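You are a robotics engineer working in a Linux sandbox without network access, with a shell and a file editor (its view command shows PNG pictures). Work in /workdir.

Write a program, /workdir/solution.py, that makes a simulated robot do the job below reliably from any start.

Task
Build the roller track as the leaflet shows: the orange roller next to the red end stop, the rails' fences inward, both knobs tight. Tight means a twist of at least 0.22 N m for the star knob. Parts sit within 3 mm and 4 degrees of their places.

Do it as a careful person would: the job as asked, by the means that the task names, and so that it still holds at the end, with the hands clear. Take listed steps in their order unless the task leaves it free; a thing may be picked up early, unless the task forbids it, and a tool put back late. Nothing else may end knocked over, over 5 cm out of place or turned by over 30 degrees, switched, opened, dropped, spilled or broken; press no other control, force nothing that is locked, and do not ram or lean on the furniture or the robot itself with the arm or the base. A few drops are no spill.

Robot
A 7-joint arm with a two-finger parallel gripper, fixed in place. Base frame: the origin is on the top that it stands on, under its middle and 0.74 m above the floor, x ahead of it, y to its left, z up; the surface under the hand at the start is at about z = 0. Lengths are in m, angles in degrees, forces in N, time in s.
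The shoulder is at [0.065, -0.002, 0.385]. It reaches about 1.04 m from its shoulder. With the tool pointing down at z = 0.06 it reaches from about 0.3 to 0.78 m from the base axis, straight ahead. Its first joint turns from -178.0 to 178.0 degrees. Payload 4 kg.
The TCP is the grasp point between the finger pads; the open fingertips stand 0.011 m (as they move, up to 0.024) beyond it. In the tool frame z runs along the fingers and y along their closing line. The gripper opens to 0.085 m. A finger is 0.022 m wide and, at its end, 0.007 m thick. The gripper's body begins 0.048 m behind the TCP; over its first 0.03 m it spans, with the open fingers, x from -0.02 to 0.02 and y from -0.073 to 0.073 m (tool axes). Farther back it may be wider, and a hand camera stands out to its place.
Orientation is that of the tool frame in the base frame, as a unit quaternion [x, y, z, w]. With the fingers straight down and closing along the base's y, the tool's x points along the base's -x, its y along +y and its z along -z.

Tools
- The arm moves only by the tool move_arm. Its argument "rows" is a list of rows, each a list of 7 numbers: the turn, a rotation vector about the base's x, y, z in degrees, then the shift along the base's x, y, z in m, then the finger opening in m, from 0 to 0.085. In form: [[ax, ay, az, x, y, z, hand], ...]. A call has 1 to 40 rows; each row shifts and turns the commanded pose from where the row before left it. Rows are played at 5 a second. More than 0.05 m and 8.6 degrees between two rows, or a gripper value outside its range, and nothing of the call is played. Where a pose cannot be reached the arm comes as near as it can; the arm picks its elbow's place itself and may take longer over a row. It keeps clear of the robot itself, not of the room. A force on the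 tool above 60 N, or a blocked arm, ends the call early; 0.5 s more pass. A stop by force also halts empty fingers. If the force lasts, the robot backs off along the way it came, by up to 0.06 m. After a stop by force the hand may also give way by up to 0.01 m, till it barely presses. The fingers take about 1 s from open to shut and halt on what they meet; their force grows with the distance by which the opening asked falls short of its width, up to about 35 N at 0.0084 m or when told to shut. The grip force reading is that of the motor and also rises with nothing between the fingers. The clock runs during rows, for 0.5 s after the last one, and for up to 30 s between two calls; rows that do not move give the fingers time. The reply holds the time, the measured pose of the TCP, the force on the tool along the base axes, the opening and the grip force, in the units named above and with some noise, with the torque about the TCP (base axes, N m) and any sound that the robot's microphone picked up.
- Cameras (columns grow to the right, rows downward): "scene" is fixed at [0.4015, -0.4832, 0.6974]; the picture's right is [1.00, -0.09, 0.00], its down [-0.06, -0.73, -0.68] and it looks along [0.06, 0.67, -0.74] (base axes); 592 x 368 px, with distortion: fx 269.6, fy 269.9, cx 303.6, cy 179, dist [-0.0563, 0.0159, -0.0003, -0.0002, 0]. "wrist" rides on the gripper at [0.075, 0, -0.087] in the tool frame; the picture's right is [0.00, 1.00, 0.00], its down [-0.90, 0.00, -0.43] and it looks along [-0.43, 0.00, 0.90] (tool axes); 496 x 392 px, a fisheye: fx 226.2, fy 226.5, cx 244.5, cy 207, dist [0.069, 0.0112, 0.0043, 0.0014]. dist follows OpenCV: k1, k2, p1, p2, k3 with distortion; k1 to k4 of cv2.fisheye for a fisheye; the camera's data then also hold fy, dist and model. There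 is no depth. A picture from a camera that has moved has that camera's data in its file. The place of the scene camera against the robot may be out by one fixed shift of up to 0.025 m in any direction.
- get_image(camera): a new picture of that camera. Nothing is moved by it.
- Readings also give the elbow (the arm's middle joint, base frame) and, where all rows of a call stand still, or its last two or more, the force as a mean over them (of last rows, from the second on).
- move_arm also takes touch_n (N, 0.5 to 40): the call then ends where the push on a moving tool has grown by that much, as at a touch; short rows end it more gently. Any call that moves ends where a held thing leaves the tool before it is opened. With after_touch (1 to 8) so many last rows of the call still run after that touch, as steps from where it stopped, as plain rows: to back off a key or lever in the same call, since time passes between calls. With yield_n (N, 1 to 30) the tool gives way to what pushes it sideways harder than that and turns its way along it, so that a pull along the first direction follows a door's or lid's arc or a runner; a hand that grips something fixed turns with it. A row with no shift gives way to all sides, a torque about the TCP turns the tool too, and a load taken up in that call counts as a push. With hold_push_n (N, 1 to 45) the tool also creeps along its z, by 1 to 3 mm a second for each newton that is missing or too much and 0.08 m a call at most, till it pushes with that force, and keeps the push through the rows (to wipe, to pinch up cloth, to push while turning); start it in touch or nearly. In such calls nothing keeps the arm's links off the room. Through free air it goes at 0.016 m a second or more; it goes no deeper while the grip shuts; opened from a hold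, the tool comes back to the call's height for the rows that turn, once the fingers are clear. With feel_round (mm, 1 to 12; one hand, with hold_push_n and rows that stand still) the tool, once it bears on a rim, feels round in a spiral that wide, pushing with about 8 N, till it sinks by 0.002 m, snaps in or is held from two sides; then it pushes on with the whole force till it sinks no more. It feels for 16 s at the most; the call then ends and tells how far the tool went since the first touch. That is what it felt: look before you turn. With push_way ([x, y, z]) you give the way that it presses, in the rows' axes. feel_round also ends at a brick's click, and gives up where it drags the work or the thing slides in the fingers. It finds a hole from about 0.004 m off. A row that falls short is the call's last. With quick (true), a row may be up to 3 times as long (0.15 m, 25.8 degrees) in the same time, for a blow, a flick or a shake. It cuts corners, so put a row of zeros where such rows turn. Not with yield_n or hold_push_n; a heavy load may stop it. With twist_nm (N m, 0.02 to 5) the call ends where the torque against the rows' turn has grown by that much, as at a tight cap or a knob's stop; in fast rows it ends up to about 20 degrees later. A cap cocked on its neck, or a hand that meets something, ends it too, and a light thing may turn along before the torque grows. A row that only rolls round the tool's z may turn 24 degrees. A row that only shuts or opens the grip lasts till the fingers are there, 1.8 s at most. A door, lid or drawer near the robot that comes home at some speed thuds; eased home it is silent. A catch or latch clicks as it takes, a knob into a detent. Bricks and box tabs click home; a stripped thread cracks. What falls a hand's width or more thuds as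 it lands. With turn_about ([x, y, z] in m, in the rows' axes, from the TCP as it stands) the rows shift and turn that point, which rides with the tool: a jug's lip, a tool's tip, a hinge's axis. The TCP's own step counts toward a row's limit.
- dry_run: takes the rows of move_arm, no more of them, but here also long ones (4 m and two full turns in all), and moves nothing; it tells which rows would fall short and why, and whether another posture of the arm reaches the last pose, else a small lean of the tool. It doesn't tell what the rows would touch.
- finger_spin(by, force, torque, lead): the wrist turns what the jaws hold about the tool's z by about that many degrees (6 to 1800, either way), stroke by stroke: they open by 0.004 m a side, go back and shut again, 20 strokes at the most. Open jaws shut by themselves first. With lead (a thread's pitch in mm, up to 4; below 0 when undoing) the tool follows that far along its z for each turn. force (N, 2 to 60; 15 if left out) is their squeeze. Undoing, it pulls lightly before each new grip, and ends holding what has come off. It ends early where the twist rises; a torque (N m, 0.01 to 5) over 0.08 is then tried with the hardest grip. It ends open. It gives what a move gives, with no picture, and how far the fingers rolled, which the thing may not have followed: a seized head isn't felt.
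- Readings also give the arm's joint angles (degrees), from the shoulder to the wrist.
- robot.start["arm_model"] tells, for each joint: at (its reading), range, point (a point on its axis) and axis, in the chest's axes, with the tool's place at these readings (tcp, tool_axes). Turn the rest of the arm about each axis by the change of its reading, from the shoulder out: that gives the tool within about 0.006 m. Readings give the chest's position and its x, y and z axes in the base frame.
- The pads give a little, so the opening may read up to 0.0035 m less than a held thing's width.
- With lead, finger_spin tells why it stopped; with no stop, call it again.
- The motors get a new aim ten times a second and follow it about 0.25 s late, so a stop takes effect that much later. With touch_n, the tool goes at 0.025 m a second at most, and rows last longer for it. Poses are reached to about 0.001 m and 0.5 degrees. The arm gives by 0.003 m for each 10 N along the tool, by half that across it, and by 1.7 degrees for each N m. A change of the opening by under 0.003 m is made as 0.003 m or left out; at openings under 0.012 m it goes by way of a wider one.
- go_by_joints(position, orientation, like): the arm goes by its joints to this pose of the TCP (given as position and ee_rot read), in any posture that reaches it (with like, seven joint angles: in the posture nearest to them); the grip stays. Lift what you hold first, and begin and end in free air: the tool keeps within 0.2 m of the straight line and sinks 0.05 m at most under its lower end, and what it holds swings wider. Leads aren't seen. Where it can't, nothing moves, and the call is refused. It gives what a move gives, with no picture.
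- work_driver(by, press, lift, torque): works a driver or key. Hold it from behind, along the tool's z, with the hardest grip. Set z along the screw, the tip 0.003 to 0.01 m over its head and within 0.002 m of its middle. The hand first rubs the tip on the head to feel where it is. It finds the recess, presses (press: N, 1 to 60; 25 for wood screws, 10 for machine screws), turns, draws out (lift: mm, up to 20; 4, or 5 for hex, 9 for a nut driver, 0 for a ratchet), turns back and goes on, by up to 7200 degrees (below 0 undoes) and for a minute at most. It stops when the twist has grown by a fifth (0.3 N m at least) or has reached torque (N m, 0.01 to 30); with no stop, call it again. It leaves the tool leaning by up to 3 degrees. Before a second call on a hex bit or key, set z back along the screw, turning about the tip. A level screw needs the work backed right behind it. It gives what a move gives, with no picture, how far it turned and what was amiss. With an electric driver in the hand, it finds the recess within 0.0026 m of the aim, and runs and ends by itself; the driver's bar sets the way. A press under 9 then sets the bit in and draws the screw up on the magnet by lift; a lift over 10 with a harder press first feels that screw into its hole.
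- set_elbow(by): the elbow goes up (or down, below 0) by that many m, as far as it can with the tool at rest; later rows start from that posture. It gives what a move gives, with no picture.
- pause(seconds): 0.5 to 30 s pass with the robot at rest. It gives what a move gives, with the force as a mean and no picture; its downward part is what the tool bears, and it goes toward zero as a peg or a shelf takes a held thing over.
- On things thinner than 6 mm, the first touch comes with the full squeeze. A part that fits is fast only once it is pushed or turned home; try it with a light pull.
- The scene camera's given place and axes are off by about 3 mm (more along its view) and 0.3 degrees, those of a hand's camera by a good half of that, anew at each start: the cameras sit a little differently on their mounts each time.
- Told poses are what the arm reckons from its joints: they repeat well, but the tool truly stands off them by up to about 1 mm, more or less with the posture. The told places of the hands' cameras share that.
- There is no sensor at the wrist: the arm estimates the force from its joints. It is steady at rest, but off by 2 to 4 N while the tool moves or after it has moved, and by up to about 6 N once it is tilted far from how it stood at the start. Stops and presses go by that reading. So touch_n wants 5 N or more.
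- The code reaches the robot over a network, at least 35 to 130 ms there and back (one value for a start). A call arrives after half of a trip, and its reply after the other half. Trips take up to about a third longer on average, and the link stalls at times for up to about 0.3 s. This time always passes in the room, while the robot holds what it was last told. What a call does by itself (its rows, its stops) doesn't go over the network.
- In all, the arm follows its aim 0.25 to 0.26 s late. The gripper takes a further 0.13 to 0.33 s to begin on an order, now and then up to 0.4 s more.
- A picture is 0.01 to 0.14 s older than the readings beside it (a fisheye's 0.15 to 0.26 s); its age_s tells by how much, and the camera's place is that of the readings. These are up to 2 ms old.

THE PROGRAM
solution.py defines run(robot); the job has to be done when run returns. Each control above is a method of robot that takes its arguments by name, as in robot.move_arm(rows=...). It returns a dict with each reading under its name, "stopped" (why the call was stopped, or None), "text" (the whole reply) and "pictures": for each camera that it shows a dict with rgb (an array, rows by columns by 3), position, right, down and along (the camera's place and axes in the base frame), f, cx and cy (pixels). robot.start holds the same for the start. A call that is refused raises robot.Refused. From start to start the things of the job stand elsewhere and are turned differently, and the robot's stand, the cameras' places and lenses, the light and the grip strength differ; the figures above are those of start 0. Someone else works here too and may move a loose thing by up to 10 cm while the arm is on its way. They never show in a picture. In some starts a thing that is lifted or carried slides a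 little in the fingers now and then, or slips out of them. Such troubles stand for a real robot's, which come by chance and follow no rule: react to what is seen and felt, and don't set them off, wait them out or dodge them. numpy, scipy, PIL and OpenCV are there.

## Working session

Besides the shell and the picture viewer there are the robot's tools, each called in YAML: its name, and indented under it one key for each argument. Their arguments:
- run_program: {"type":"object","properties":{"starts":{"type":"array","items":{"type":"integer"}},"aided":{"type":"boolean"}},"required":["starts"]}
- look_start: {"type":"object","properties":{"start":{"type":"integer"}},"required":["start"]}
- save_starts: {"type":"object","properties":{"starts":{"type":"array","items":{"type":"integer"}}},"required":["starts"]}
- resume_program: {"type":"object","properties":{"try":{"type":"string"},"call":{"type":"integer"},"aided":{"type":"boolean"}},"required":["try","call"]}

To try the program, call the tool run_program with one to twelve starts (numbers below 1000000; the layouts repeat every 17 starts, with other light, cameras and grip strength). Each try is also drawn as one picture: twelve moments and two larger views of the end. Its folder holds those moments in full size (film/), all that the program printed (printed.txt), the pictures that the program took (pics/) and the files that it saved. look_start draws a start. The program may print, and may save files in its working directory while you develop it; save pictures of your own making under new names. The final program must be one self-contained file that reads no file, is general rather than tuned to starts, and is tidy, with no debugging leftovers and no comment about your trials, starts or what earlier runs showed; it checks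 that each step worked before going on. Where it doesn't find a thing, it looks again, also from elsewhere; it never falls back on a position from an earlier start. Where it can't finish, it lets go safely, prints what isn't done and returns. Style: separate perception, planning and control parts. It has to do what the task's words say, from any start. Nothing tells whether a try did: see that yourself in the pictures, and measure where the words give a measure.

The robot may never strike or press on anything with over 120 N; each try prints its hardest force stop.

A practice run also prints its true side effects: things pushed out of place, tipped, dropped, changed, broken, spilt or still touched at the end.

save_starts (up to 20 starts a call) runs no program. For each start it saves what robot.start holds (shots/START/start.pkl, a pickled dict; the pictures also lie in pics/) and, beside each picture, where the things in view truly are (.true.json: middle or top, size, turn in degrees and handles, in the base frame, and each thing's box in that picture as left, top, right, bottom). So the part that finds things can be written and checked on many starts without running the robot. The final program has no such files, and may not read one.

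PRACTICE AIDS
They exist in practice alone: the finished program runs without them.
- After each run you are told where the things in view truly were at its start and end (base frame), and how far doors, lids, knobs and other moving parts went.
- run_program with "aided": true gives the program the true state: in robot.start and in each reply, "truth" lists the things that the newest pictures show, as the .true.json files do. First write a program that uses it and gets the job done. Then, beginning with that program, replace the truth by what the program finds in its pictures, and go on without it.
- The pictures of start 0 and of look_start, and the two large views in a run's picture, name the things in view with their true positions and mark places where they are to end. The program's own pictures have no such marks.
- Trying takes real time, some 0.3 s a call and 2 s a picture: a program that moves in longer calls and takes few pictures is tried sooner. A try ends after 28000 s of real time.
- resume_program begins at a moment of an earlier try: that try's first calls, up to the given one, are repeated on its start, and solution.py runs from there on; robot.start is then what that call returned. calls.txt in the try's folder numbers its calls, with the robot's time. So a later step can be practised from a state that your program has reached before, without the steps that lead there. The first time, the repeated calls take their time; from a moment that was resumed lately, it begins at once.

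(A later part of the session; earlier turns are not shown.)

```bash
cd /workdir && cat src/3_planning.py src/4_control.py
```

```text
# ======================================================================================
# Planning: reach, clearance, grips and routes
# ======================================================================================

SHOULDER = np.array([0.06, 0.0, 0.385])
WRIST_LENGTH = 0.3095
NEAREST, FARTHEST = 0.25, 0.712  # of the wrist from the shoulder
MOST_SWIVEL = 150
DOWN = pose(roll=180)

FLOOR = 0.004  # the hand keeps this far above the bench, so that it misses the rack too
BERTH = {"leaflet": 0.012, "stand": 0.006}
GRIP_GAP, ROUTE_GAP = 0.002, 0.02
APPROACH, LIFT = 0.10, 0.045


def upright(x=0.0, y=0.0, z=0.0, yaw=0.0, pitch=0.0, roll=0.0):
    """A tool pose with the fingers down and the camera toward yaw; pitch leans the wrist that way too."""
    return pose(x, y, z, yaw, pitch, roll) @ DOWN


def backed(tool, distance):
    return tool @ pose(z=-distance)


def raised(tool, height):
    return shifted(tool, height * UP)


def turned(tool, centre, angle):
    """The tool pose after a turn about the upright line through centre."""
    return pose(*centre, yaw=angle) @ shifted(tool, -centre)


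def posture_of(tool):
    """The wrist's azimuth and radius about the shoulder, the TCP's height, and the hand's swivel, pitch and roll."""
    yaw, roll, pitch = Rotation.from_matrix((tool @ DOWN)[:3, :3]).as_euler("ZXY", degrees=True)
    x, y, _ = tool[:3, 3] - WRIST_LENGTH * tool[:3, 2] - SHOULDER
    azimuth = np.degrees(np.arctan2(y, x))
    return np.array([azimuth, np.hypot(x, y), tool[2, 3], wrap(yaw - azimuth), pitch, roll])


def tool_in(posture):
    azimuth, radius, height, swivel, pitch, roll = posture
    tool = upright(yaw=azimuth + swivel, pitch=pitch, roll=roll)
    tool[:3, 3] = SHOULDER + transform(pose(yaw=azimuth), [radius, 0, 0]) + WRIST_LENGTH * tool[:3, 2]
    tool[2, 3] = height
    return tool


def in_reach(tool, give=0.0):
    wrist = tool[:3, 3] - WRIST_LENGTH * tool[:3, 2] - SHOULDER
    return np.hypot(*wrist[:2]) > NEAREST - give and np.linalg.norm(wrist) < FARTHEST + give


def strain(tool):
    """How awkward a pose is for the arm, in degrees of lean; inf where it is out of reach."""
    swivel = abs(posture_of(tool)[3])
    if not in_reach(tool) or swivel > MOST_SWIVEL:
        return np.inf
    return np.degrees(np.arccos(np.clip(-tool[2, 2], -1, 1))) + swivel / 30 + max(0, swivel - 110) / 3


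@lru_cache(maxsize=64)
def hand_points(opening, spacing):
    return make_hand(opening).shell(spacing)


def clearance(tools, points, obstacles):
    """The least room that points of the tool frame have at any of the tool poses."""
    swept = np.vstack([transform(tool, points) for tool in tools])
    return min([swept[:, 2].min() - FLOOR] + [body.distance(swept).min() - BERTH.get(body.kind, 0) for body in obstacles])


def plan_route(start, goal, winding, opening, load, obstacles):
    """Tool poses that rise, swing round the shoulder and sink to the goal, as low as is clear; None if no way is.

    winding is the last joint's angle, and load the held part, posed in the tool frame.
    """
    first, last = posture_of(start), posture_of(goal)
    first[3] = winding + wrap(first[3] - winding)
    points = hand_points(round(opening, 3), 0.015)
    if load:
        points = np.vstack([points, transform(load.pose, load.shell(0.01))])
    count = int(np.max(np.abs(last - first) / [4, 0.03, np.inf, 7, 5, 5])) + 2
    shares = np.linspace(0, 1, count)
    detours = itertools.product(np.arange(0, 0.28, 0.03), (0, 0.04, 0.08, 0.12, -0.04))
    for rise, bulge in sorted(detours, key=lambda detour: detour[0] + 0.6 * abs(detour[1])):
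        postures = first + np.outer(shares, last - first)
        postures[:, 1] += bulge * np.sin(np.pi * shares)
        postures[:, 2] = max(first[2], last[2]) + rise
        swing = [tool_in(posture) for posture in postures]
        if all(in_reach(tool, 0.012) for tool in swing[1:]) and clearance(swing, points, obstacles) > ROUTE_GAP:
            return swing + [goal]
    return None


def pinch(point, width, depth, yaw=0.0, pitch=0.0, roll=0.0):
    """The tool pose at which the fingertips, shut on that width, stand depth beyond the point."""
    return upright(*point, yaw, pitch, roll) @ pose(z=depth - fingertip(width))


def depth_for(drop, pitch):
    """The depth at which the lowest corner of a pitched fingertip is drop below the point."""
    return (drop - 0.011 * abs(np.sin(np.radians(pitch)))) / np.cos(np.radians(pitch))


def knob_pinch(yaw, pitch):
    return pinch([0, 0, KNOB_TOP - 0.002], KNOB_WIDTH, depth_for(0.0105, pitch), yaw, pitch)


# A hold lists the tool poses, in a part's frame, that give one and the same grip on it, and what that grip costs.
Hold = namedtuple("Hold", "tools cost")
ROLLER_HOLDS = [Hold([pinch([0, 0, 0], 2 * ROLLER_RADIUS, depth, yaw, pitch, roll)
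                      for yaw in (0, 180) for roll in sorted(range(-21, 22, 3), key=abs)], cost)
                for depth, cost in ((0.010, 0), (0.006, 6)) for pitch in (0, 5, -5, 10, -10, 15, -15, 20, 25)]
RAIL_HOLDS = [Hold([pinch([along, FENCE_LINE, FENCE_TOP - 0.005], RAIL_PLATE, depth_for(0.0095, pitch), yaw, pitch)], 600 * abs(along))
              for along in (0, -0.02, 0.02) for yaw in (0, 180) for pitch in range(-24, 25, 3)]
KNOB_HOLDS = [Hold([knob_pinch(yaw, pitch) for yaw in range(0, 360, 60)], 0) for pitch in range(-12, 31, 3)]

# For each kind: its holds, the width that is gripped, the openings for taking and for letting go, and from where,
# in its seat's axes, the camera shows both the held part and the seat.
Handling = namedtuple("Handling", "holds width ready release lookout")
ROLLER_HANDLING = Handling(ROLLER_HOLDS, 2 * ROLLER_RADIUS, 0.044, 0.040, [0, 0, 0.04])
HANDLING = {
    "steel roller": ROLLER_HANDLING,
    "orange roller": ROLLER_HANDLING,
    "rail": Handling(RAIL_HOLDS, RAIL_PLATE, 0.022, 0.014, [0, -0.045, 0.05]),
    "knob": Handling(KNOB_HOLDS, KNOB_WIDTH, 0.05, 0.049, [0, 0, 0.028]),
}
FIRST_TURN = 60

# grasp is the tool's pose in the part's frame as it takes the part, put its pose in the seat's frame as it lets go,
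# and held the part's pose in the tool frame.
Transfer = namedtuple("Transfer", "cost part seat grasp put held")


def accessible(tool, widths, obstacles):
    """Whether the hand, at each of those openings, has room there, on the way in, and for lifting."""
    tools = [tool, backed(tool, 0.02), backed(tool, 0.05), backed(tool, APPROACH), raised(tool, LIFT)]
    points = np.vstack([hand_points(width, 0.006) for width in widths])
    return all(in_reach(each, 0.008) for each in tools) and all(clearance([each], points, obstacles) > GRIP_GAP for each in tools)


def easiest(tools, place, twists, widths, obstacles, limit):
    """The least strain below limit, with its tool pose, at which the hand gets at a place and can twist it."""
    options = [(max(strain(place @ pose(yaw=twist) @ tool) for twist in twists), index) for index, tool in enumerate(tools)]
    for cost, index in sorted(options):
        if cost < limit and all(accessible(place @ pose(yaw=twist) @ tools[index], widths, obstacles) for twist in twists):
            return cost, tools[index]
    return np.inf, None


def plan_transfer(part, seat, target, obstacles):
    """The easiest way to take the part and to put it at target, the pose of its seat; None if there is none."""
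    handling, best, limit = HANDLING[part.kind], None, np.inf
    twists = (0, -FIRST_TURN) if part.kind == "knob" else (0,)
    for hold in sorted(handling.holds, key=lambda hold: hold.cost + 100 * hold.tools[0][2, 2]):
        taking, grasp = easiest(hold.tools, part.pose, (0,), (handling.width, handling.ready), obstacles, limit - hold.cost)
        if grasp is not None:
            putting, put = easiest(hold.tools, target, twists, (handling.width, handling.release), obstacles, limit - hold.cost - taking)
            if put is not None:
                limit = hold.cost + taking + putting
                best = Transfer(limit, part, seat, grasp, put, inverse(hold.tools[0]))
    return best


def plan_next(parts, targets, obstacles):
    """The transfer to make first; targets gives the poses of the free seats that parts of one kind are to fill."""
    def plan(part, seat):
        return plan_transfer(part, seat, targets[seat], [body for body in obstacles if body is not part])

    seats = list(targets)
    if len(seats) == len(parts) == 2:
        pairings = [[plan(part, seat) for part, seat in zip(order, seats)] for order in (parts, parts[::-1])]
        plans = min(pairings, key=lambda plans: sum(each.cost if each else 1e3 for each in plans))
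    else:
        nearest_first = sorted(parts, key=lambda part: np.linalg.norm(part.position - targets[seats[0]][:3, 3]))
        plans = (plan(part, seat) for seat in seats for part in nearest_first)
    return next(filter(None, plans), None)


Strokes = namedtuple("Strokes", "pitch start end")


def outward(point):
    return np.degrees(np.arctan2(point[1] - SHOULDER[1], point[0] - SHOULDER[0]))


def plan_strokes(centre, obstacles):
    """The hand's pitch, and the yaws between which it turns a knob that is to end at centre; None if it can't."""
    points = np.vstack([hand_points(width, 0.006) for width in (KNOB_WIDTH, HANDLING["knob"].release)])
    yaws, options = outward(centre) + np.arange(120, -121, -10), []
    for pitch in (0, 8, 14, 18, 21, 25, 29):
        tools = [pose(*centre) @ knob_pinch(yaw, pitch) for yaw in yaws]
        runs, count = ndimage.label([in_reach(tool, 0.003) and clearance([tool], points, obstacles) > GRIP_GAP for tool in tools])
        for run in (yaws[runs == label] for label in range(1, count + 1)):
            span = (run[0] - run[-1]) // 60 * 60
            if span:
                options.append((span - 8 * pitch, Strokes(pitch, run.mean() + span / 2, run.mean() - span / 2)))
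        if options and options[-1][1].start - options[-1][1].end > 200:
            break
    return max(options)[1] if options else None


# ======================================================================================
# Control: the arm with its fingers and its camera, and the moves that seat the parts
# ======================================================================================

class Setback(Exception):
    """Something did not go as planned; the step may be tried again."""


def told_pose(state):
    result = pose(*state["position"])
    result[:3, :3] = Rotation.from_quat(state["ee_rot"]).as_matrix()
    return result


def leg(start, end):
    """The turn (a rotation vector) and the shift from one pose to another, in the base's axes."""
    return np.r_[Rotation.from_matrix(end[:3, :3] @ start[:3, :3].T).as_rotvec(degrees=True), end[:3, 3] - start[:3, 3]]


class Arm:
    """Moves the tool through poses and keeps track of what it holds."""

    ROW_SHIFT, ROW_TURN, QUICK_TURN, CALL_ROWS = 0.045, 8.4, 16.5, 40
    TOUCH = {"touch_n": 7.0}
    PRESS = {"hold_push_n": 7.0, "push_way": [0.0, 0.0, -1.0]}

    def __init__(self, robot):
        self.robot, self.state = robot, robot.start
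        self.mount, self.bias = None, np.eye(4)
        self.aim, self.asked = self.tool, WIDE_OPEN  # the pose and the opening that the arm was last told
        self.load = None  # the held part, posed in the tool frame

    @property
    def tool(self):
        return told_pose(self.state) @ self.bias

    @property
    def opening(self):
        return self.state["grip_width"]

    @property
    def carried(self):
        return self.load.at(self.tool @ self.load.pose)

    def play(self, path, **guards):
        """Goes through the tool poses, and tells whether it was stopped early."""
        rows, longest_turn = [], self.QUICK_TURN if guards.get("quick") else self.ROW_TURN
        for step in map(leg, [self.aim] + path[:-1], path):
            count = int(max(np.linalg.norm(step[:3]) / longest_turn, np.linalg.norm(step[3:]) / self.ROW_SHIFT)) + 1
            rows += [(step / count).tolist() + [self.asked]] * count
        for first in range(0, len(rows), self.CALL_ROWS):
            self.state = self.robot.move_arm(rows=rows[first:first + self.CALL_ROWS], **guards)
            if self.state["stopped"]:
                break
        stopped = bool(self.state["stopped"])
        self.aim = self.tool if stopped or "hold_push_n" in guards else path[-1]
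        self.check_load()
        return stopped

    def check_load(self):
        if self.load and self.opening < 0.6 * HANDLING[self.load.kind].width:
            kind, self.load = self.load.kind, None
            raise Setback(f"the {kind} slipped out of the fingers")

    def rest(self, seconds=0.5):
        self.state = self.robot.pause(seconds=seconds)
        self.check_load()

    def follow(self, path, **guards):
        """Goes through tool poses that lie in free air."""
        stopped, self.aim = self.play(path, **guards), self.tool
        if stopped:
            self.rest(1.0)
        if stopped or np.linalg.norm(self.tool[:3, 3] - path[-1][:3, 3]) > 0.012:
            raise Setback("the arm was held up on its way")

    def travel(self, goal, obstacles):
        route = plan_route(self.tool, goal, self.state["joint angles"][6], max(self.opening, self.asked), self.load, obstacles)
        if route is None:
            raise Setback("no clear way was found")
        self.follow(route)

    def feel_to(self, goal):
        """Goes slowly toward the goal till it touches something, and tells how far short of it the tool is."""
        self.play([goal], **self.TOUCH)
        return np.linalg.norm(self.tool[:3, 3] - goal[:3, 3])

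    def set_opening(self, opening):
        self.load, self.asked = None, opening
        self.play([self.aim])

    def shoot(self):
        """A picture of the hand's camera, taken at rest, and the tool's pose as told beside it."""
        self.rest()
        return self.robot.get_image(camera="wrist")["pictures"]["wrist"], told_pose(self.state)

    def look(self):
        picture, told = self.shoot()
        view = View(picture, self.opening, self.mount)
        self.bias, self.aim = inverse(told) @ view.tool, view.tool
        return view


def above(arm, goal):
    return arm.tool[2, 3] - goal[2, 3]


def lay_roller(arm, goal):
    """Lowers the axles into their slots, and tells whether they got there."""
    arm.follow([raised(goal, 0.018)])
    arm.feel_to(raised(goal, -0.001))
    return above(arm, goal) < 0.003


def lay_rail(arm, goal):
    """Lowers the rail over its stud and onto its pins, and tells whether it lies on the beam."""
    arm.follow([raised(goal, 0.042), raised(goal, 0.032)])
    arm.follow([raised(goal, 0.021)])
    arm.feel_to(raised(goal, -0.001))
    if above(arm, goal) > 0.010:
        arm.play([arm.aim] * 3, feel_round=3, **arm.PRESS)
    if 0.002 < above(arm, goal) < 0.010:
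        stud = arm.carried.position
        arm.play([turned(arm.aim, stud, angle) for angle in (0, 0.8, 1.6, 0.8, 0, -0.8, -1.6, -0.8, 0)], **arm.PRESS)
    return above(arm, goal) < 0.002


def start_knob(arm, goal):
    """Lowers the knob over its stud and starts the thread, and tells whether it went on."""
    arm.follow([raised(goal, 0.019)])
    arm.feel_to(raised(goal, THREAD_LENGTH - 0.001))
    if above(arm, goal) > THREAD_LENGTH + 0.002:
        arm.play([arm.aim] * 3, feel_round=3, **arm.PRESS)
    if above(arm, goal) > THREAD_LENGTH + 0.002:
        return False
    arm.play([turned(arm.aim, arm.carried.position, angle) for angle in np.linspace(0, -FIRST_TURN, 9)], **arm.PRESS)
    return True


class Screwer:
    """Turns a knob down its stud stroke by stroke, and keeps track of the knob's axis, height and turn."""

    ALERT_TWIST, TIGHT_TWIST = 0.4, 0.6
    NUDGE = 4.0

    def __init__(self, arm, strokes, knob, bottom):
        self.arm, self.strokes, self.bottom = arm, strokes, bottom
        self.centre, self.yaw = knob.position.copy(), heading(knob.pose)
        self.yaw += self.way_back()
        self.to_go = (self.centre[2] - bottom) / THREAD_PITCH * 360

    def way_back(self):
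        """The widest turn back after which the fingers meet the knob's flats again."""
        return (self.strokes.start + 8 - self.yaw) // 60 * 60

    def tool_at(self, yaw):
        return pose(*self.centre) @ knob_pinch(yaw, self.strokes.pitch)

    def arc(self, end, step):
        return [self.tool_at(yaw) for yaw in np.linspace(self.yaw, end, int(abs(end - self.yaw) / step) + 2)[1:]]

    def recentre(self):
        """The shut fingers draw the hand onto the knob's axis along their closing line."""
        closing = self.arm.tool[:2, 1]
        self.centre[:2] += closing * (closing @ (self.arm.tool - self.tool_at(self.yaw))[:2, 3])

    def turn(self, end, step=8.0, **guards):
        """Turns the gripped knob to that yaw, and tells whether it was stopped early."""
        stopped = self.arm.play(self.arc(end, step), **guards)
        middle = (self.yaw + end) / 2
        reached = middle + wrap(heading(self.arm.tool @ DOWN) - middle) if stopped else end
        self.to_go -= self.yaw - reached
        self.centre[2], self.yaw = self.bottom + max(0, self.to_go) * THREAD_PITCH / 360, reached
        return stopped

    def resists(self):
        """Turns on in small steps, and tells whether the knob resists as a tight one does."""
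        twists = [0.0]
        while len(twists) < 7 and self.yaw > self.strokes.end - 2 * self.NUDGE:
            self.arm.rest()
            twists.append(self.arm.state["ft_torque"][2])
            prised = self.arm.opening > KNOB_WIDTH + 0.001
            if np.mean(twists[-2:]) > self.TIGHT_TWIST or prised and twists[-1] > self.TIGHT_TWIST:
                return True
            self.turn(self.yaw - self.NUDGE)
        return False

    def stroke(self):
        """Grips the knob and turns it as far as the arm can, and tells whether it got tight on the way."""
        self.arm.set_opening(0.0)
        if not KNOB_WIDTH - 0.003 < self.arm.opening < KNOB_WIDTH + 0.006:
            raise Setback("the fingers did not shut on the knob")
        self.recentre()
        while self.yaw > self.strokes.end + 1:
            far = self.to_go - (self.yaw - self.strokes.end) > 300
            if self.turn(self.strokes.end, 16 if far else 8, quick=bool(far), twist_nm=self.ALERT_TWIST) and self.resists():
                return True
        self.recentre()
        return False

    def tighten(self):
        if self.arm.feel_to(self.tool_at(self.yaw)) > 0.003:
            raise Setback("the fingers met something on their way to the knob")
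        while not self.stroke():
            if self.to_go < -720:
                raise Setback("the knob does not get tight")
            self.arm.set_opening(HANDLING["knob"].release)
            start = self.yaw + self.way_back()
            self.arm.follow(self.arc(start, 16), quick=True)
            self.yaw = start
```

```bash
cd /workdir && cat src/5_job.py dev/trace.py dev/lib.py dev/build.sh
```

```text
# ======================================================================================
# The job: what stands where, and the leaflet's steps
# ======================================================================================

Seat = namedtuple("Seat", "kind name x y z yaw")
SIDES = ((-1, "right"), (1, "left"))
SEATS = ([Seat("steel roller", f"steel roller {number + 1}", x, 0, AXLE_HEIGHT, 90) for number, x in enumerate(SLOTS[:-1])]
         + [Seat("orange roller", "orange roller", SLOTS[-1], 0, AXLE_HEIGHT, 90)]
         + [Seat("rail", side + " rail", 0, sign * STUD_LINE, BEAM_TOP, 90 - 90 * sign) for sign, side in SIDES]
         + [Seat("knob", side + " knob", 0, sign * STUD_LINE, BEAM_TOP + RAIL_PLATE, 0) for sign, side in SIDES])

# The wrist's azimuths and radius for each round of looking over the bench; a later round is for what is still missing.
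SURVEYS = (((75, 35, -5, -45, -85), 0.30), ((-65, -25, 15, 55, 95), 0.42), ((125, 60, 0, -60, -115), 0.34))
SURVEY_HEIGHT, SURVEY_PITCH = 0.32, -15


class Bench:
    """What is known to stand where."""

    def __init__(self):
        self.frame, self.leaflet = None, None
        self.loose = []
        self.fitted = {}  # for each filled seat, its part's pose in the frame's axes

    def seated(self, seat):
        return MODELS[seat.kind].at(self.frame.pose @ self.fitted[seat])

    def bodies(self, but=None):
        known = [STAND, self.frame, self.leaflet] + self.loose + [self.seated(seat) for seat in self.fitted if seat != but]
        return [body for body in known if body and body is not but]

    def free_seats(self, kind):
        return [seat for seat in SEATS if seat.kind == kind and seat not in self.fitted]

    def parts(self, kind):
        return [part for part in self.loose if part.kind == kind]

    def target(self, seat):
        """Where the seat's part is to be. A knob is set on so that its first turn passes the arm's outward direction."""
        place = self.frame.pose @ pose(seat.x, seat.y, seat.z, seat.yaw)
        return pose(*place[:3, 3], outward(place[:3, 3]) + FIRST_TURN / 2) if seat.kind == "knob" else place

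    def missing(self):
        """The kinds of which fewer are known than the job has."""
        return [kind for kind, body in (("frame", self.frame), ("leaflet", self.leaflet)) if body is None] + [
            kind for kind in HANDLING if len(self.parts(kind)) < len(self.free_seats(kind))]

    def take_stock(self, views):
        """Finds the loose parts anew, and the frame and the leaflet where they aren't known."""
        mosaic, self.loose = Mosaic(views), []
        if self.frame and not self.locate_frame(clearest(views, self.frame, [])) and not self.fitted:
            self.frame = None
        self.frame = self.frame or next(iter(search(mosaic, "frame", 1, self.bodies())), None)
        self.leaflet = self.leaflet or next(iter(search(mosaic, "leaflet", 1, self.bodies())), None)
        for kind in ("orange roller", "rail", "knob", "steel roller"):
            if self.free_seats(kind):
                self.loose += search(mosaic, kind, len(self.free_seats(kind)), self.bodies())

    def locate_frame(self, view, others=()):
        """Fits the frame, with the rails that are on it, to the view, and tells whether it was seen."""
        rails = [self.fitted[seat] for seat in self.fitted if seat.kind == "rail"]
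        around = [body for body in self.bodies(but=self.frame) if body.kind != "rail" or body in self.loose]
        found = fit(joined(FRAME, RAIL, rails).at(self.frame.pose), [view], around + list(others), [0.004, 0.004, 0.002, 0.2, 0.2, 1])
        if found.support > LOOKS["frame"].least:
            self.frame = FRAME.at(pose(*found.body.position, heading(found.body.pose)))
        return found.support > LOOKS["frame"].least

    def confirm(self, part, view):
        """The loose part as the view shows it. It is struck off where the view doesn't show it."""
        self.loose.remove(part)
        found = refit(part, view, self.bodies(), reach=14)
        if found.support < LOOKS[part.kind].least:
            raise Setback(f"the {part.kind} is not where it was seen")
        self.loose.append(found.body)
        return found.body

    def inspect(self, seat, place, view):
        """Counts a part that was let go at that place as fitted, if the view shows it in its seat."""
        self.fitted.pop(seat, None)
        part = MODELS[seat.kind].at(place)
        self.locate_frame(view, [part])
        slack = {"rail": [0.002, 0.002, 0.003, 1, 1.5, 1], "knob": [0.002, 0.002, 0.003, 1, 1, 6]}
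        found = fit(part, [view], self.bodies(), slack.get(seat.kind, [0.002, 0.002, 0.003, 0.01, 1.5, 1]))
        if found.support < LOOKS[seat.kind].least - 0.1:
            raise Setback(f"the {seat.name} is not to be seen in its seat")
        target = self.target(seat)
        if seat.kind == "knob":
            height = np.clip(found.body.position[2] - target[2, 3], 0, THREAD_LENGTH)
            target = pose(*raised(target, height)[:3, 3], heading(found.body.pose))
        ends = np.outer([-0.85, 0.85], [part.bounds.half[0], 0, 0])
        miss = transform(found.body.pose, ends) - transform(target, ends)
        if np.abs(miss[:, :2]).max() > 0.0035 or miss[:, 2].max() > 0.0035:
            self.loose.append(found.body)
            raise Setback(f"the {seat.name} lies off its seat")
        self.fitted[seat] = inverse(self.frame.pose) @ target


class Job:
    """Carries out the leaflet's steps, and checks each before going on."""

    TRIES = 5

    def __init__(self, robot):
        self.arm, self.bench = Arm(robot), Bench()
        self.origin = None  # the tool pose at which the held part was taken
        self.tight = set()

    def survey(self):
        """Looks over the bench, from ever more places, till everything is found."""
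        arm, shots = self.arm, []
        arm.asked = WIDE_OPEN
        for azimuths, radius in SURVEYS:
            here = posture_of(arm.tool)[0]
            for azimuth in azimuths[::1 if abs(azimuths[0] - here) < abs(azimuths[-1] - here) else -1]:
                arm.travel(tool_in([azimuth, radius, SURVEY_HEIGHT, 0, SURVEY_PITCH, 0]), self.bench.bodies())
                shots.append(arm.shoot())
            arm.mount = arm.mount or calibrate(shots)
            self.bench.take_stock([View(picture, WIDE_OPEN, arm.mount) for picture, _ in shots])
            if not self.bench.missing():
                return

    def take(self, transfer):
        arm, bench, part = self.arm, self.bench, transfer.part
        handling = HANDLING[part.kind]
        arm.asked = handling.ready
        arm.travel(backed(part.pose @ transfer.grasp, APPROACH), bench.bodies())
        part = bench.confirm(part, arm.look())
        arm.follow([backed(part.pose @ transfer.grasp, 0.035)])
        part = bench.confirm(part, arm.look())
        bench.loose.remove(part)
        if arm.feel_to(part.pose @ transfer.grasp) > 0.003:
            raise Setback(f"the fingers met something on their way to the {part.kind}")
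        arm.set_opening(0.0)
        if abs(arm.opening - handling.width) > min(0.003, handling.width / 2):
            raise Setback(f"the fingers did not shut on the {part.kind}")
        # The pads centre and square the part; the rest of the tool's miss stays in the grip.
        miss = offset(transfer.held, inverse(arm.tool) @ part.pose @ transfer.grasp @ transfer.held)
        arm.load, self.origin = part.at(nudged(transfer.held, miss * [1, 0, 1, 0, 1, 0])), arm.tool
        arm.follow([raised(arm.tool, LIFT)])

    def aim(self, transfer):
        """Sees how the part sits in the fingers and where its seat is, and returns the tool pose that joins them."""
        arm, bench, seat = self.arm, self.bench, transfer.seat

        def tool_for(place):
            return place @ transfer.put @ transfer.held @ inverse(arm.load.pose)

        arm.travel(tool_for(bench.target(seat) @ pose(*HANDLING[seat.kind].lookout)), bench.bodies())
        view = arm.look()
        if not bench.locate_frame(view, [arm.carried]):
            raise Setback("the frame is not where it was seen")
        found = fit_held(arm.carried, view, bench.bodies())
        if found.support < LOOKS[seat.kind].least:
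            raise Setback(f"the {seat.kind} does not sit in the fingers as it should")
        arm.load = arm.load.at(inverse(view.tool) @ found.body.pose)
        return tool_for(bench.target(seat))

    def put(self, transfer):
        arm, seat = self.arm, transfer.seat
        lower = {"rail": lay_rail, "knob": start_knob}.get(seat.kind, lay_roller)
        for _ in range(3):
            goal = self.aim(transfer)
            if lower(arm, goal):
                break
            arm.follow([raised(goal, 0.03)])
        else:
            raise Setback(f"the {seat.name} does not go into its seat")
        self.leave(seat, arm.carried.pose @ inverse(transfer.put @ transfer.held))

    def leave(self, seat, place):
        """Lets go of the part at that place, draws back, and looks whether it sits in its seat."""
        self.arm.set_opening(HANDLING[seat.kind].release)
        self.arm.follow([backed(self.arm.tool, 0.035 if seat.kind == "knob" else 0.07)])
        self.bench.inspect(seat, place, self.arm.look())

    def fit_next(self, kind):
        bench = self.bench
        if kind in bench.missing() or bench.frame is None:
            self.survey()
        if bench.frame is None or not bench.parts(kind):
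            raise Setback(f"no {kind if bench.frame else 'frame'} was found")
        transfer = plan_next(bench.parts(kind), {seat: bench.target(seat) for seat in bench.free_seats(kind)}, bench.bodies())
        if transfer is None:
            raise Setback(f"the hand can't get at the {kind}")
        self.take(transfer)
        self.put(transfer)

    def tighten(self, seat):
        arm, bench = self.arm, self.bench
        home = bench.target(seat)[:3, 3]
        strokes = plan_strokes(home, bench.bodies(but=seat))
        if strokes is None:
            raise Setback(f"the hand can't turn the {seat.name}")
        screwer = Screwer(arm, strokes, bench.seated(seat), home[2])
        arm.asked = HANDLING["knob"].release
        arm.travel(backed(screwer.tool_at(screwer.yaw), 0.03), bench.bodies())
        try:
            screwer.tighten()
        finally:
            self.leave(seat, pose(*screwer.centre, screwer.yaw))
        if bench.seated(seat).position[2] - bench.target(seat)[2, 3] > 0.002:
            raise Setback(f"the {seat.name} resists before it is down on its rail")
        self.tight.add(seat)

    def let_go(self):
        """Puts a held part back where it was taken, and draws the open hand away."""
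        arm = self.arm
        if arm.load:
            part = arm.load
            try:
                arm.travel(raised(self.origin, LIFT), self.bench.bodies())
                arm.feel_to(self.origin)
            except Setback:
                pass
            arm.set_opening(HANDLING[part.kind].ready)
        elif arm.asked == 0:
            arm.set_opening(min(WIDE_OPEN, arm.opening + 0.012))
        arm.play([raised(arm.tool, np.clip(0.16 - arm.tool[2, 3], 0, 0.06))])

    def insist(self, step, *arguments):
        """Tries a step till it works; the last setback is passed on."""
        for attempt in range(self.TRIES):
            try:
                return step(*arguments)
            except Setback as setback:
                print("Setback:", setback)
                self.let_go()
                if attempt == self.TRIES - 1:
                    raise

    def undone(self):
        return [seat.name + " not fitted" if seat not in self.bench.fitted else seat.name + " not tight"
                for seat in SEATS if seat not in self.bench.fitted or seat.kind == "knob" and seat not in self.tight]

    def build(self):
        for seat in SEATS:
            self.insist(self.fit_next, seat.kind)
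            for knob in [seat for seat in self.bench.fitted if seat.kind == "knob" and seat not in self.tight]:
                self.insist(self.tighten, knob)
        self.arm.follow([raised(self.arm.tool, 0.1)])


def run(robot):
    job = Job(robot)
    try:
        job.build()
    except Setback as setback:
        print("Stopped:", setback)
    print("Not done: " + ", ".join(job.undone()) if job.undone() else "The roller track is built.")


# ---- development trace (not part of the final file) ----
import pickle, sys, time, traceback
_T = {'lines': [], 'views': [], 'fits': [], 'truth': [], 'n': 0, 'state': None}
np.set_printoptions(precision=2, suppress=True, linewidth=220)
def _log(*a): _T['lines'].append(' '.join(str(x) for x in a))
def _mm(o): return np.r_[o[:3] * 1000, o[3:]]
class _Robot:
    def __init__(s, r): s.r = r; s.start = r.start; s.Refused = r.Refused
    def __getattr__(s, name):
        def call(**k):
            out = getattr(s.r, name)(**k); _T['n'] += 1
            if out.get('truth'): _T['truth'].append((_T['n'], out['truth']))
            if 'position' in out:
                _T['state'] = out; who = [f.name for f in traceback.extract_stack()[-6:-1] if f.name not in ('play', '_pl', 'insist', 'run', 'build', 'fit_next')]
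                extra = [l for l in out['text'].split('\n') if l.split(':')[0] not in ('time', 'position', 'ee_rot', 'force', 'mean force', 'ft_torque', 'grip_width', 'grip_force', 'joint angles', 'elbow', 'chest position', 'chest axes', "joints allow a turn about the tool's z of")]
                p = posture_of(told_pose(out))
                _log(f"#{_T['n']} {out['time']:.1f} {'.'.join(who)} {len(k.get('rows', []))}", [x for x in k if x not in ('rows', 'seconds', 'push_way') and k[x]] or '', out['position'], 'y%.1f p%.1f r%.1f' % (wrap(p[0] + p[3]), p[4], p[5]), 'F', out['force'], 'T', out['ft_torque'], 'g', out['grip_width'], out['grip_force'], 'J', [int(j) for j in out['joint angles']], *[e.replace('the force on the tool changed by as much as was asked', 'touch').split('; the commanded')[0] for e in extra])
            return out
        return call
_View_init = View.__init__
def _vi(self, picture, opening, mount):
    _View_init(self, picture, opening, mount); self.number = len(_T['views']); _T['views'].append((picture, opening, tuple(mount), _T['n']))
View.__init__ = _vi
_fit = fit
def fit(body, views, others, slack, reach=10):
    r = _fit(body, views, others, slack, reach); who = [f.name for f in traceback.extract_stack()[-5:-1]]
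    if body.kind != 'fingers':
        _T['fits'].append((views[0].number, body.kind, body.pose, r.body.pose, [(o.kind, o.pose) for o in others], list(slack), reach, r.support, who))
        if 'search' not in who: _log(f"    fit{len(_T['fits']) - 1} v{views[0].number} {who[-2]}.{who[-1]} {body.kind} s{r.support:.2f} n{r.seen} moved", _mm(offset(body.pose, r.body.pose)), 'at', np.round(r.body.position * 1000, 1), round(heading(r.body.pose), 1))
    return r
_play = Arm.play
def _pl(self, path, **g):
    r = _play(self, path, **g)
    _T['lines'][-1] += ' miss ' + str(np.round(np.r_[leg(path[-1], self.tool)[3:] * 1000, leg(path[-1], self.tool)[:3]], 1)); return r
Arm.play = _pl
_stock = Bench.take_stock
def _ts(self, views):
    t = time.process_time(); _stock(self, views); _log('    stock %.1fs' % (time.process_time() - t), [(b.kind, *np.round(b.position, 3).tolist(), round(heading(b.pose))) for b in self.bodies()[1:]], 'missing', self.missing())
Bench.take_stock = _ts
_print = print
def print(*a): _log('PRINT', *a); _print(*a)
_run = run
def run(robot):
    t = time.time()
    try: _run(_Robot(robot))
    except Exception: _log(traceback.format_exc()); raise
    finally:
        _log('real time', time.time() - t, 'cpu', time.process_time())
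        open('trace.txt', 'w').write('\n'.join(_T['lines']) + '\n'); pickle.dump({k: _T[k] for k in ('views', 'fits', 'truth')}, open('trace.pkl', 'wb'))
import glob, pickle, json, sys, time
for _f in sorted(glob.glob('/workdir/src/[1-9]*.py')): exec(compile(open(_f).read(), _f, 'exec'))
np.set_printoptions(precision=2, suppress=True, linewidth=200)
def tool_of(r):
    T = np.eye(4); T[:3,:3] = Rotation.from_quat(r['ee_rot']).as_matrix(); T[:3,3] = r['position']; return T
M0 = np.eye(4); M0[:3,3] = .07506, 0, -.08727; M0[:3,:3] = Rotation.from_euler('ZYX', [90, 0, -25.48], degrees=True).as_matrix()
def mkview(l, r, err=np.zeros(3)):
    v = View(r['pictures']['wrist'], l['grip_width'], Mount(M0, np.asarray(err))); v.rgb = r['pictures']['wrist']['rgb']; return v
def oldlog(run, err=np.zeros(3)):
    return {n: mkview(l, r, err) for n, l, r in pickle.load(open(run + '/log.pkl', 'rb')) if 'wrist' in r['pictures']}
def shot(i, err=np.zeros(3)):
    d = pickle.load(open(f'/workdir/shots/{i}/start.pkl', 'rb')); return mkview(d, d, err)
def draw(view, bodies, others=(), sc=2, hand=False, im=None):
    if im is None: im = cv2.resize(view.rgb, None, fx=sc, fy=sc, interpolation=cv2.INTER_CUBIC)
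    for b in bodies:
        p = Probes(view, b, [o for o in list(bodies) + list(others) if o is not b], 2.0)
        if not len(p.pixels): continue
        m, f = p.peaks()
        for uv, mm, ff in zip(p.pixels, m, f):
            c = (0, 255, 0) if ff and abs(mm) < 0.8 else (255, 0, 255) if ff else (255, 0, 0)
            cv2.circle(im, tuple(np.rint(((uv + .5) * sc - .5) * 16).astype(int).tolist()), 14, c, -1, cv2.LINE_AA, 4)
    if hand:
        X, Y = np.meshgrid(np.arange(496.), np.arange(392.)); d, m = cast([view.hand], view.eye, view.rays(np.stack([X, Y], -1).reshape(-1, 2)))
        mk = cv2.resize(np.isfinite(d).reshape(392, 496).astype(np.uint8), None, fx=sc, fy=sc, interpolation=cv2.INTER_NEAREST)
        im[cv2.morphologyEx(mk, cv2.MORPH_GRADIENT, np.ones((2, 2))) > 0] = (0, 255, 255)
    return im
def sheet(name, ims, cols):
    ims = list(ims)
    while len(ims) % cols: ims.append(ims[0] * 0)
    cv2.imwrite(name, np.vstack([np.hstack(ims[r:r + cols]) for r in range(0, len(ims), cols)])[..., ::-1])
def mm(o): return np.r_[o[:3] * 1000, o[3:]]
def refine_dims(make, dims, items, free, sigma=0.002, rounds=3, bias=True):
    """items: list of (view, pose, others, slack, extra) ; jointly fits dims and per-item poses"""
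    dims = dict(dims); items = [list(i) for i in items]; cur = [i[1] for i in items]
    for _ in range(rounds):
        n = len(free); N = n + 6 * len(items); A = np.zeros((N, N)); b = np.zeros(N)
        for k, (v, T0, others, slack, extra) in enumerate(items):
            body = make(*extra, dims).at(cur[k]); p = Probes(v, body, others, 2.5)
            if len(p.index) < 5: continue
            m, f = p.peaks(); J = np.zeros((len(m), N)); J[:, n + 6 * k:n + 6 * k + 6] = p.levers
            for j, key in enumerate(free):
                d2 = dict(dims); d2[key] += 1e-6; loc = make(*extra, d2).at(cur[k]).edges(v.eye)[0]
                if len(loc) != len(body.edges(v.eye)[0]): continue
                J[:, j] = ((v.project(transform(cur[k], loc[p.index]))[0] - p.pixels) * p.across).sum(1) / 1e-6
            w = f / (1 + (m / 0.7) ** 2); A += (J.T * w) @ J; b += (J.T * w) @ m
            s = slice(n + 6 * k, n + 6 * k + 6); A[s, s] += np.diag(np.array(slack, float) ** -2); b[s] -= offset(T0, cur[k]) / np.array(slack, float) ** 2
        A[:n, :n] += np.eye(n) / sigma ** 2; A += np.eye(N) * 1e-6
        x = np.linalg.solve(A, b)
        for j, key in enumerate(free): dims[key] += x[j]
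        cur = [nudged(c, x[n + 6 * k:n + 6 * k + 6]) for k, c in enumerate(cur)]
    sd = np.sqrt(np.diag(np.linalg.inv(A)))[:n]
    print(' '.join(f'{k}={dims[k]*1000:.2f}({s*1000:.2f})' for k, s in zip(free, sd)))
    return dims, cur
def truth(i):
    T={}
    for j in range(i%17,57,17):
        for f in glob.glob(f'/workdir/shots/{j}/pics/*.true.json'):
            for t in json.load(open(f))['things']:
                k={'track frame':'frame','guide rail':'rail','star knob':'knob','brake roller':'orange roller'}.get(t['name'],t['name'])
                c=np.array(t['centre'][:2]); y=t['yaw']
                if k=='leaflet': y+=90; c=c-0.092*np.array([np.cos(np.radians(y)),np.sin(np.radians(y))])
                if 'roller' in k: y+=90
                if not any(np.hypot(*(c-o[:2]))<.01 for o in T.get(k,[])): T.setdefault(k,[]).append(np.r_[c,y])
    return T
def surveylog(run):
    L=pickle.load(open(run+'/log.pkl','rb')); m=calibrate([(r['pictures']['wrist'],tool_of(l)) for n,l,r in L]); V=[]
    for n,l,r in L: v=View(r['pictures']['wrist'],l['grip_width'],m); v.rgb=r['pictures']['wrist']['rgb']; V.append(v)
    return V,m
class Trace:
    def __init__(s, run):
        s.d = pickle.load(open(glob.glob(f'/workdir/runs/{run}*/trace.pkl')[0], 'rb')); s.fits = s.d['fits']; s.cache = {}
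    def view(s, n):
        if n not in s.cache:
            p, o, m, _ = s.d['views'][n]; v = View(p, o, Mount(*m)); v.rgb = p['rgb']; s.cache[n] = v
        return s.cache[n]
    def body(s, kind, P): return {**MODELS, 'stand': STAND, 'rack': RACK}[kind].at(P)
    def case(s, k):
        n, kind, guess, res, others, slack, reach, sup, who = s.fits[k]
        return s.view(n), s.body(kind, guess), s.body(kind, res), [s.body(*o) for o in others], slack, reach
    def pic(s, k, sc=2, body=None):
        v, g, r, o, _, _ = s.case(k); im = draw(v, [body or r], o, sc)
        cv2.putText(im, f'fit{k} {s.fits[k][1]} {s.fits[k][7]:.2f}', (5, 22), 0, .7, (255, 255, 255), 2); return im
cd /workdir; if [ "$1" = final ]; then cat src/[1-5]*.py > solution.py; else cat src/[1-5]*.py dev/trace.py > solution.py; fi; python3 -m py_compile solution.py && wc -l solution.py
```

```bash
cd /workdir && ls runs/ | tail -12; grep -n "PRINT\|inspect\|stock" runs/014_start15/trace.txt | sed 's/ J \[[^]]*\]//' | cut -c1-260
```

```text
010_start31
010_start32
010_start33
010_start34
011_start0
012_start0
013_start0
013_start5
014_start0
014_start15
014_start4
014_start5
11:    stock 13.4s [('frame', 0.304, -0.161, 0.0, -135), ('leaflet', 0.385, -0.393, -0.001, -44), ('orange roller', 0.572, 0.108, 0.021, 135), ('rail', 0.034, -0.317, 0.0, -55), ('rail', 0.133, -0.301, -0.0, -43), ('knob', 0.097, -0.616, -0.0, 4), ('knob', -0.
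31:    fit30 v13 inspect.locate_frame frame s0.86 n488 moved [-0.22 -0.01  0.03 -0.26  0.08 -0.01] at [ 304.5 -162.5   -1.1] -134.7
32:    fit31 v13 leave.inspect steel roller s0.64 n182 moved [-0.06 -0.05 -2.33 -0.    2.78  0.18] at [389.3 -77.7  34.9] -44.6
52:    fit37 v17 inspect.locate_frame frame s0.85 n469 moved [ 0.05 -0.21  0.18 -0.3   0.13  0.01] at [ 304.3 -162.3   -0.9] -134.7
53:    fit38 v17 leave.inspect steel roller s0.64 n182 moved [-0.55 -0.11 -2.22 -0.    2.37  0.3 ] at [ 350.  -117.4   35.1] -44.3
73:    fit44 v21 inspect.locate_frame frame s0.78 n469 moved [-0.17  0.15 -0.15 -0.19  0.08  0.03] at [ 304.3 -162.1   -0.9] -134.7
74:    fit45 v21 leave.inspect steel roller s0.57 n187 moved [-0.13  0.23 -0.59  0.    1.29  0.42] at [ 309.9 -156.    36.6] -44.3
94:    fit51 v25 inspect.locate_frame frame s0.78 n481 moved [-0.26 -0.03 -0.5  -0.17  0.11 -0.03] at [ 304.2 -161.8   -1.1] -134.8
95:    fit52 v25 leave.inspect steel roller s0.44 n188 moved [ 0.11 -0.64  1.32 -0.   -0.16 -0.36] at [ 270.  -197.2   38.5] -45.2
115:    fit58 v29 inspect.locate_frame frame s0.78 n407 moved [-0.05  0.04  0.27 -0.2   0.13  0.01] at [ 303.9 -161.8   -0.5] -134.8
116:    fit59 v29 leave.inspect orange roller s0.76 n189 moved [-0.29  0.39 -1.43 -0.    1.16 -0.1 ] at [ 230.6 -235.7   36.6] -44.9
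123:PRINT Setback: the rail is not where it was seen
135:    fit62 v33 take_stock.locate_frame frame s0.86 n528 moved [-0.45  0.1   0.67 -0.05  0.02  0.11] at [ 304.3 -161.6    0.1] -134.7
136:    stock 2.7s [('frame', 0.304, -0.162, 0.0, -135), ('leaflet', 0.385, -0.393, -0.001, -44), ('rail', 0.133, -0.301, -0.0, -43), ('rail', -0.054, -0.278, 0.0, -55), ('knob', 0.097, -0.616, -0.0, 4), ('knob', -0.103, -0.353, 0.0, -11), ('steel roller', 0.3
158:    fit78 v40 inspect.locate_frame frame s0.88 n335 moved [ 0.65  0.24 -0.64  0.06  0.02  0.16] at [ 303.9 -161.9   -1.6] -134.7
159:    fit79 v40 leave.inspect rail s0.89 n160 moved [ 0.06 -0.59  1.58  0.87  1.44  0.41] at [232.1 -89.3  48. ] 45.4
160:PRINT Setback: the right rail lies off its seat
182:    fit85 v44 inspect.locate_frame frame s0.92 n333 moved [-0.37  0.54 -0.65  0.05 -0.01  0.16] at [ 304.4 -161.8   -1.3] -134.7
183:    fit86 v44 leave.inspect rail s0.90 n163 moved [-0.27 -0.15  1.2   1.18  0.9   0.06] at [231.2 -90.1  47.7] 45.4
184:PRINT Setback: the right rail lies off its seat
206:    fit92 v48 inspect.locate_frame frame s0.90 n361 moved [-0.21 -0.1   0.03 -0.   -0.03  0.06] at [ 303.9 -161.6   -1. ] -134.8
207:    fit93 v48 leave.inspect rail s0.88 n162 moved [-0.13  0.17  0.89  0.94  0.33  0.02] at [231.  -89.8  47. ] 45.1
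208:PRINT Setback: the right rail lies off its seat
230:    fit99 v52 inspect.locate_frame frame s0.88 n331 moved [-0.19  0.4  -0.85  0.01  0.02  0.14] at [ 304.1 -161.9   -1.6] -134.7
231:    fit100 v52 leave.inspect rail s0.78 n163 moved [0.06 0.07 0.32 0.7  0.53 0.14] at [231.1 -89.9  47.5] 45.3
232:PRINT Setback: the right rail lies off its seat
234:PRINT Stopped: the right rail lies off its seat
235:PRINT Not done: right rail not fitted, left rail not fitted, right knob not fitted, left knob not fitted
```

```bash
cd /workdir && grep -n "PRINT\|inspect" runs/014_start5/trace.txt | sed 's/ J \[[^]]*\]//' | cut -c1-200; echo; grep -n "PRINT\|inspect.*rail\|inspect.*knob" runs/014_start4/trace.txt | sed 's/ J \[[^]]*\]//' | cut -c1-200
```

```text
32:    fit26 v13 inspect.locate_frame frame s0.82 n472 moved [-0.1  -0.04  0.29 -0.09  0.08 -0.  ] at [280.7 100.6  -0.9] -90.0
33:    fit27 v13 leave.inspect steel roller s0.59 n179 moved [-0.69 -0.07 -2.78 -0.    3.21  0.43] at [281.3 220.7  34.3] 0.3
53:    fit33 v17 inspect.locate_frame frame s0.80 n465 moved [ 0.06  0.11 -0.4   0.01  0.03 -0.05] at [281.  100.5  -1. ] -90.0
54:    fit34 v17 leave.inspect steel roller s0.61 n184 moved [ 0.16  1.44 -2.76  0.    2.15  0.34] at [281.  165.6  34.9] 0.2
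74:    fit40 v21 inspect.locate_frame frame s0.78 n479 moved [-0.07  0.36 -0.22  0.02  0.07  0.01] at [280.9 100.5  -0.7] -90.0
75:    fit41 v21 leave.inspect steel roller s0.59 n188 moved [ 0.38  1.05 -1.7   0.    1.49  0.27] at [280.4 109.5  36.1] 0.4
95:    fit47 v25 inspect.locate_frame frame s0.72 n500 moved [ 0.    0.28 -0.03  0.08 -0.    0.02] at [280.9 100.6  -0.5] -90.1
96:    fit48 v25 leave.inspect steel roller s0.56 n203 moved [ 0.2   1.21 -0.75  0.    1.06  0.6 ] at [280.9  52.7  36.9] 0.4
116:    fit54 v29 inspect.locate_frame frame s0.73 n409 moved [-0.24  0.28 -0.13  0.05  0.12  0.02] at [280.9 100.9  -0.8] -90.1
117:    fit55 v29 leave.inspect orange roller s0.82 n193 moved [-0.26  0.71 -0.69  0.    0.71 -0.04] at [280.5  -3.   36.6] -0.3
139:    fit61 v33 inspect.locate_frame frame s0.90 n310 moved [ 0.62 -0.46 -0.36  0.04  0.24  0.19] at [279.9 100.7  -0.8] -90.0
140:    fit62 v33 leave.inspect rail s0.87 n164 moved [ 0.41  0.29 -1.14  0.07 -0.68  0.  ] at [177.9 100.8  45.9] 89.9
161:    fit68 v37 inspect.locate_frame frame s0.80 n272 moved [-0.21  0.84  0.32 -0.19 -0.09 -0.1 ] at [281.2 100.5   0.6] -90.2
162:    fit69 v37 leave.inspect rail s0.78 n181 moved [-0.2   0.42  0.16  0.3  -0.14  0.12] at [383.5 100.6  47. ] -90.1
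184:    fit75 v41 inspect.locate_frame frame s0.80 n245 moved [ 1.18 -0.62 -1.39  0.04  0.01  0.04] at [279.8 101.2  -0.4] -90.1
185:    fit76 v41 leave.inspect knob s0.53 n74 moved [-0.58  0.44 -1.11  0.68  0.57  4.99] at [176.7 101.   55.6] 15.7
186:PRINT Setback: the right knob is not to be seen in its seat
240:PRINT Setback: the arm was held up on its way
298:PRINT Setback: the arm was held up on its way
363:PRINT Setback: the knob does not sit in the fingers as it should
415:PRINT Setback: the knob slipped out of the fingers
418:PRINT Stopped: the knob slipped out of the fingers
419:PRINT Not done: right knob not fitted, left knob not fitted

148:PRINT Setback: the rail is not where it was seen
207:    fit224 v90 leave.inspect rail s0.80 n182 moved [-0.68  0.74  0.62  0.86 -1.37  0.09] at [227.  299.9  46.9] 89.6
208:PRINT Setback: the right rail lies off its seat
231:    fit231 v94 leave.inspect rail s0.85 n169 moved [-0.71  0.59  0.09  1.01 -0.95 -0.04] at [226.5 298.9  46.5] 89.5
253:    fit238 v98 leave.inspect rail s0.85 n184 moved [-0.23  0.63 -0.52  1.06 -0.09  0.19] at [432.3 298.9  45.6] -90.2
289:    fit255 v107 leave.inspect knob s0.90 n103 moved [-0.25  0.43 -0.27  0.03  0.56 -0.23] at [226.6 299.7  56. ] 30.8
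341:    fit257 v108 leave.inspect knob s0.74 n94 moved [-2.07 -0.25 -1.78  0.08 -0.12  2.62] at [225.8 300.9  45.8] -60.7
363:    fit264 v112 leave.inspect knob s0.81 n101 moved [-0.25  0.76 -0.85  0.21 -0.06  0.06] at [432.1 299.7  54.8] 9.1
428:    fit266 v113 leave.inspect knob s0.83 n103 moved [-0.95  0.29 -1.28  0.2   0.01  3.05] at [433.  300.1  47.5] -84.7
430:PRINT The roller track is built.
```

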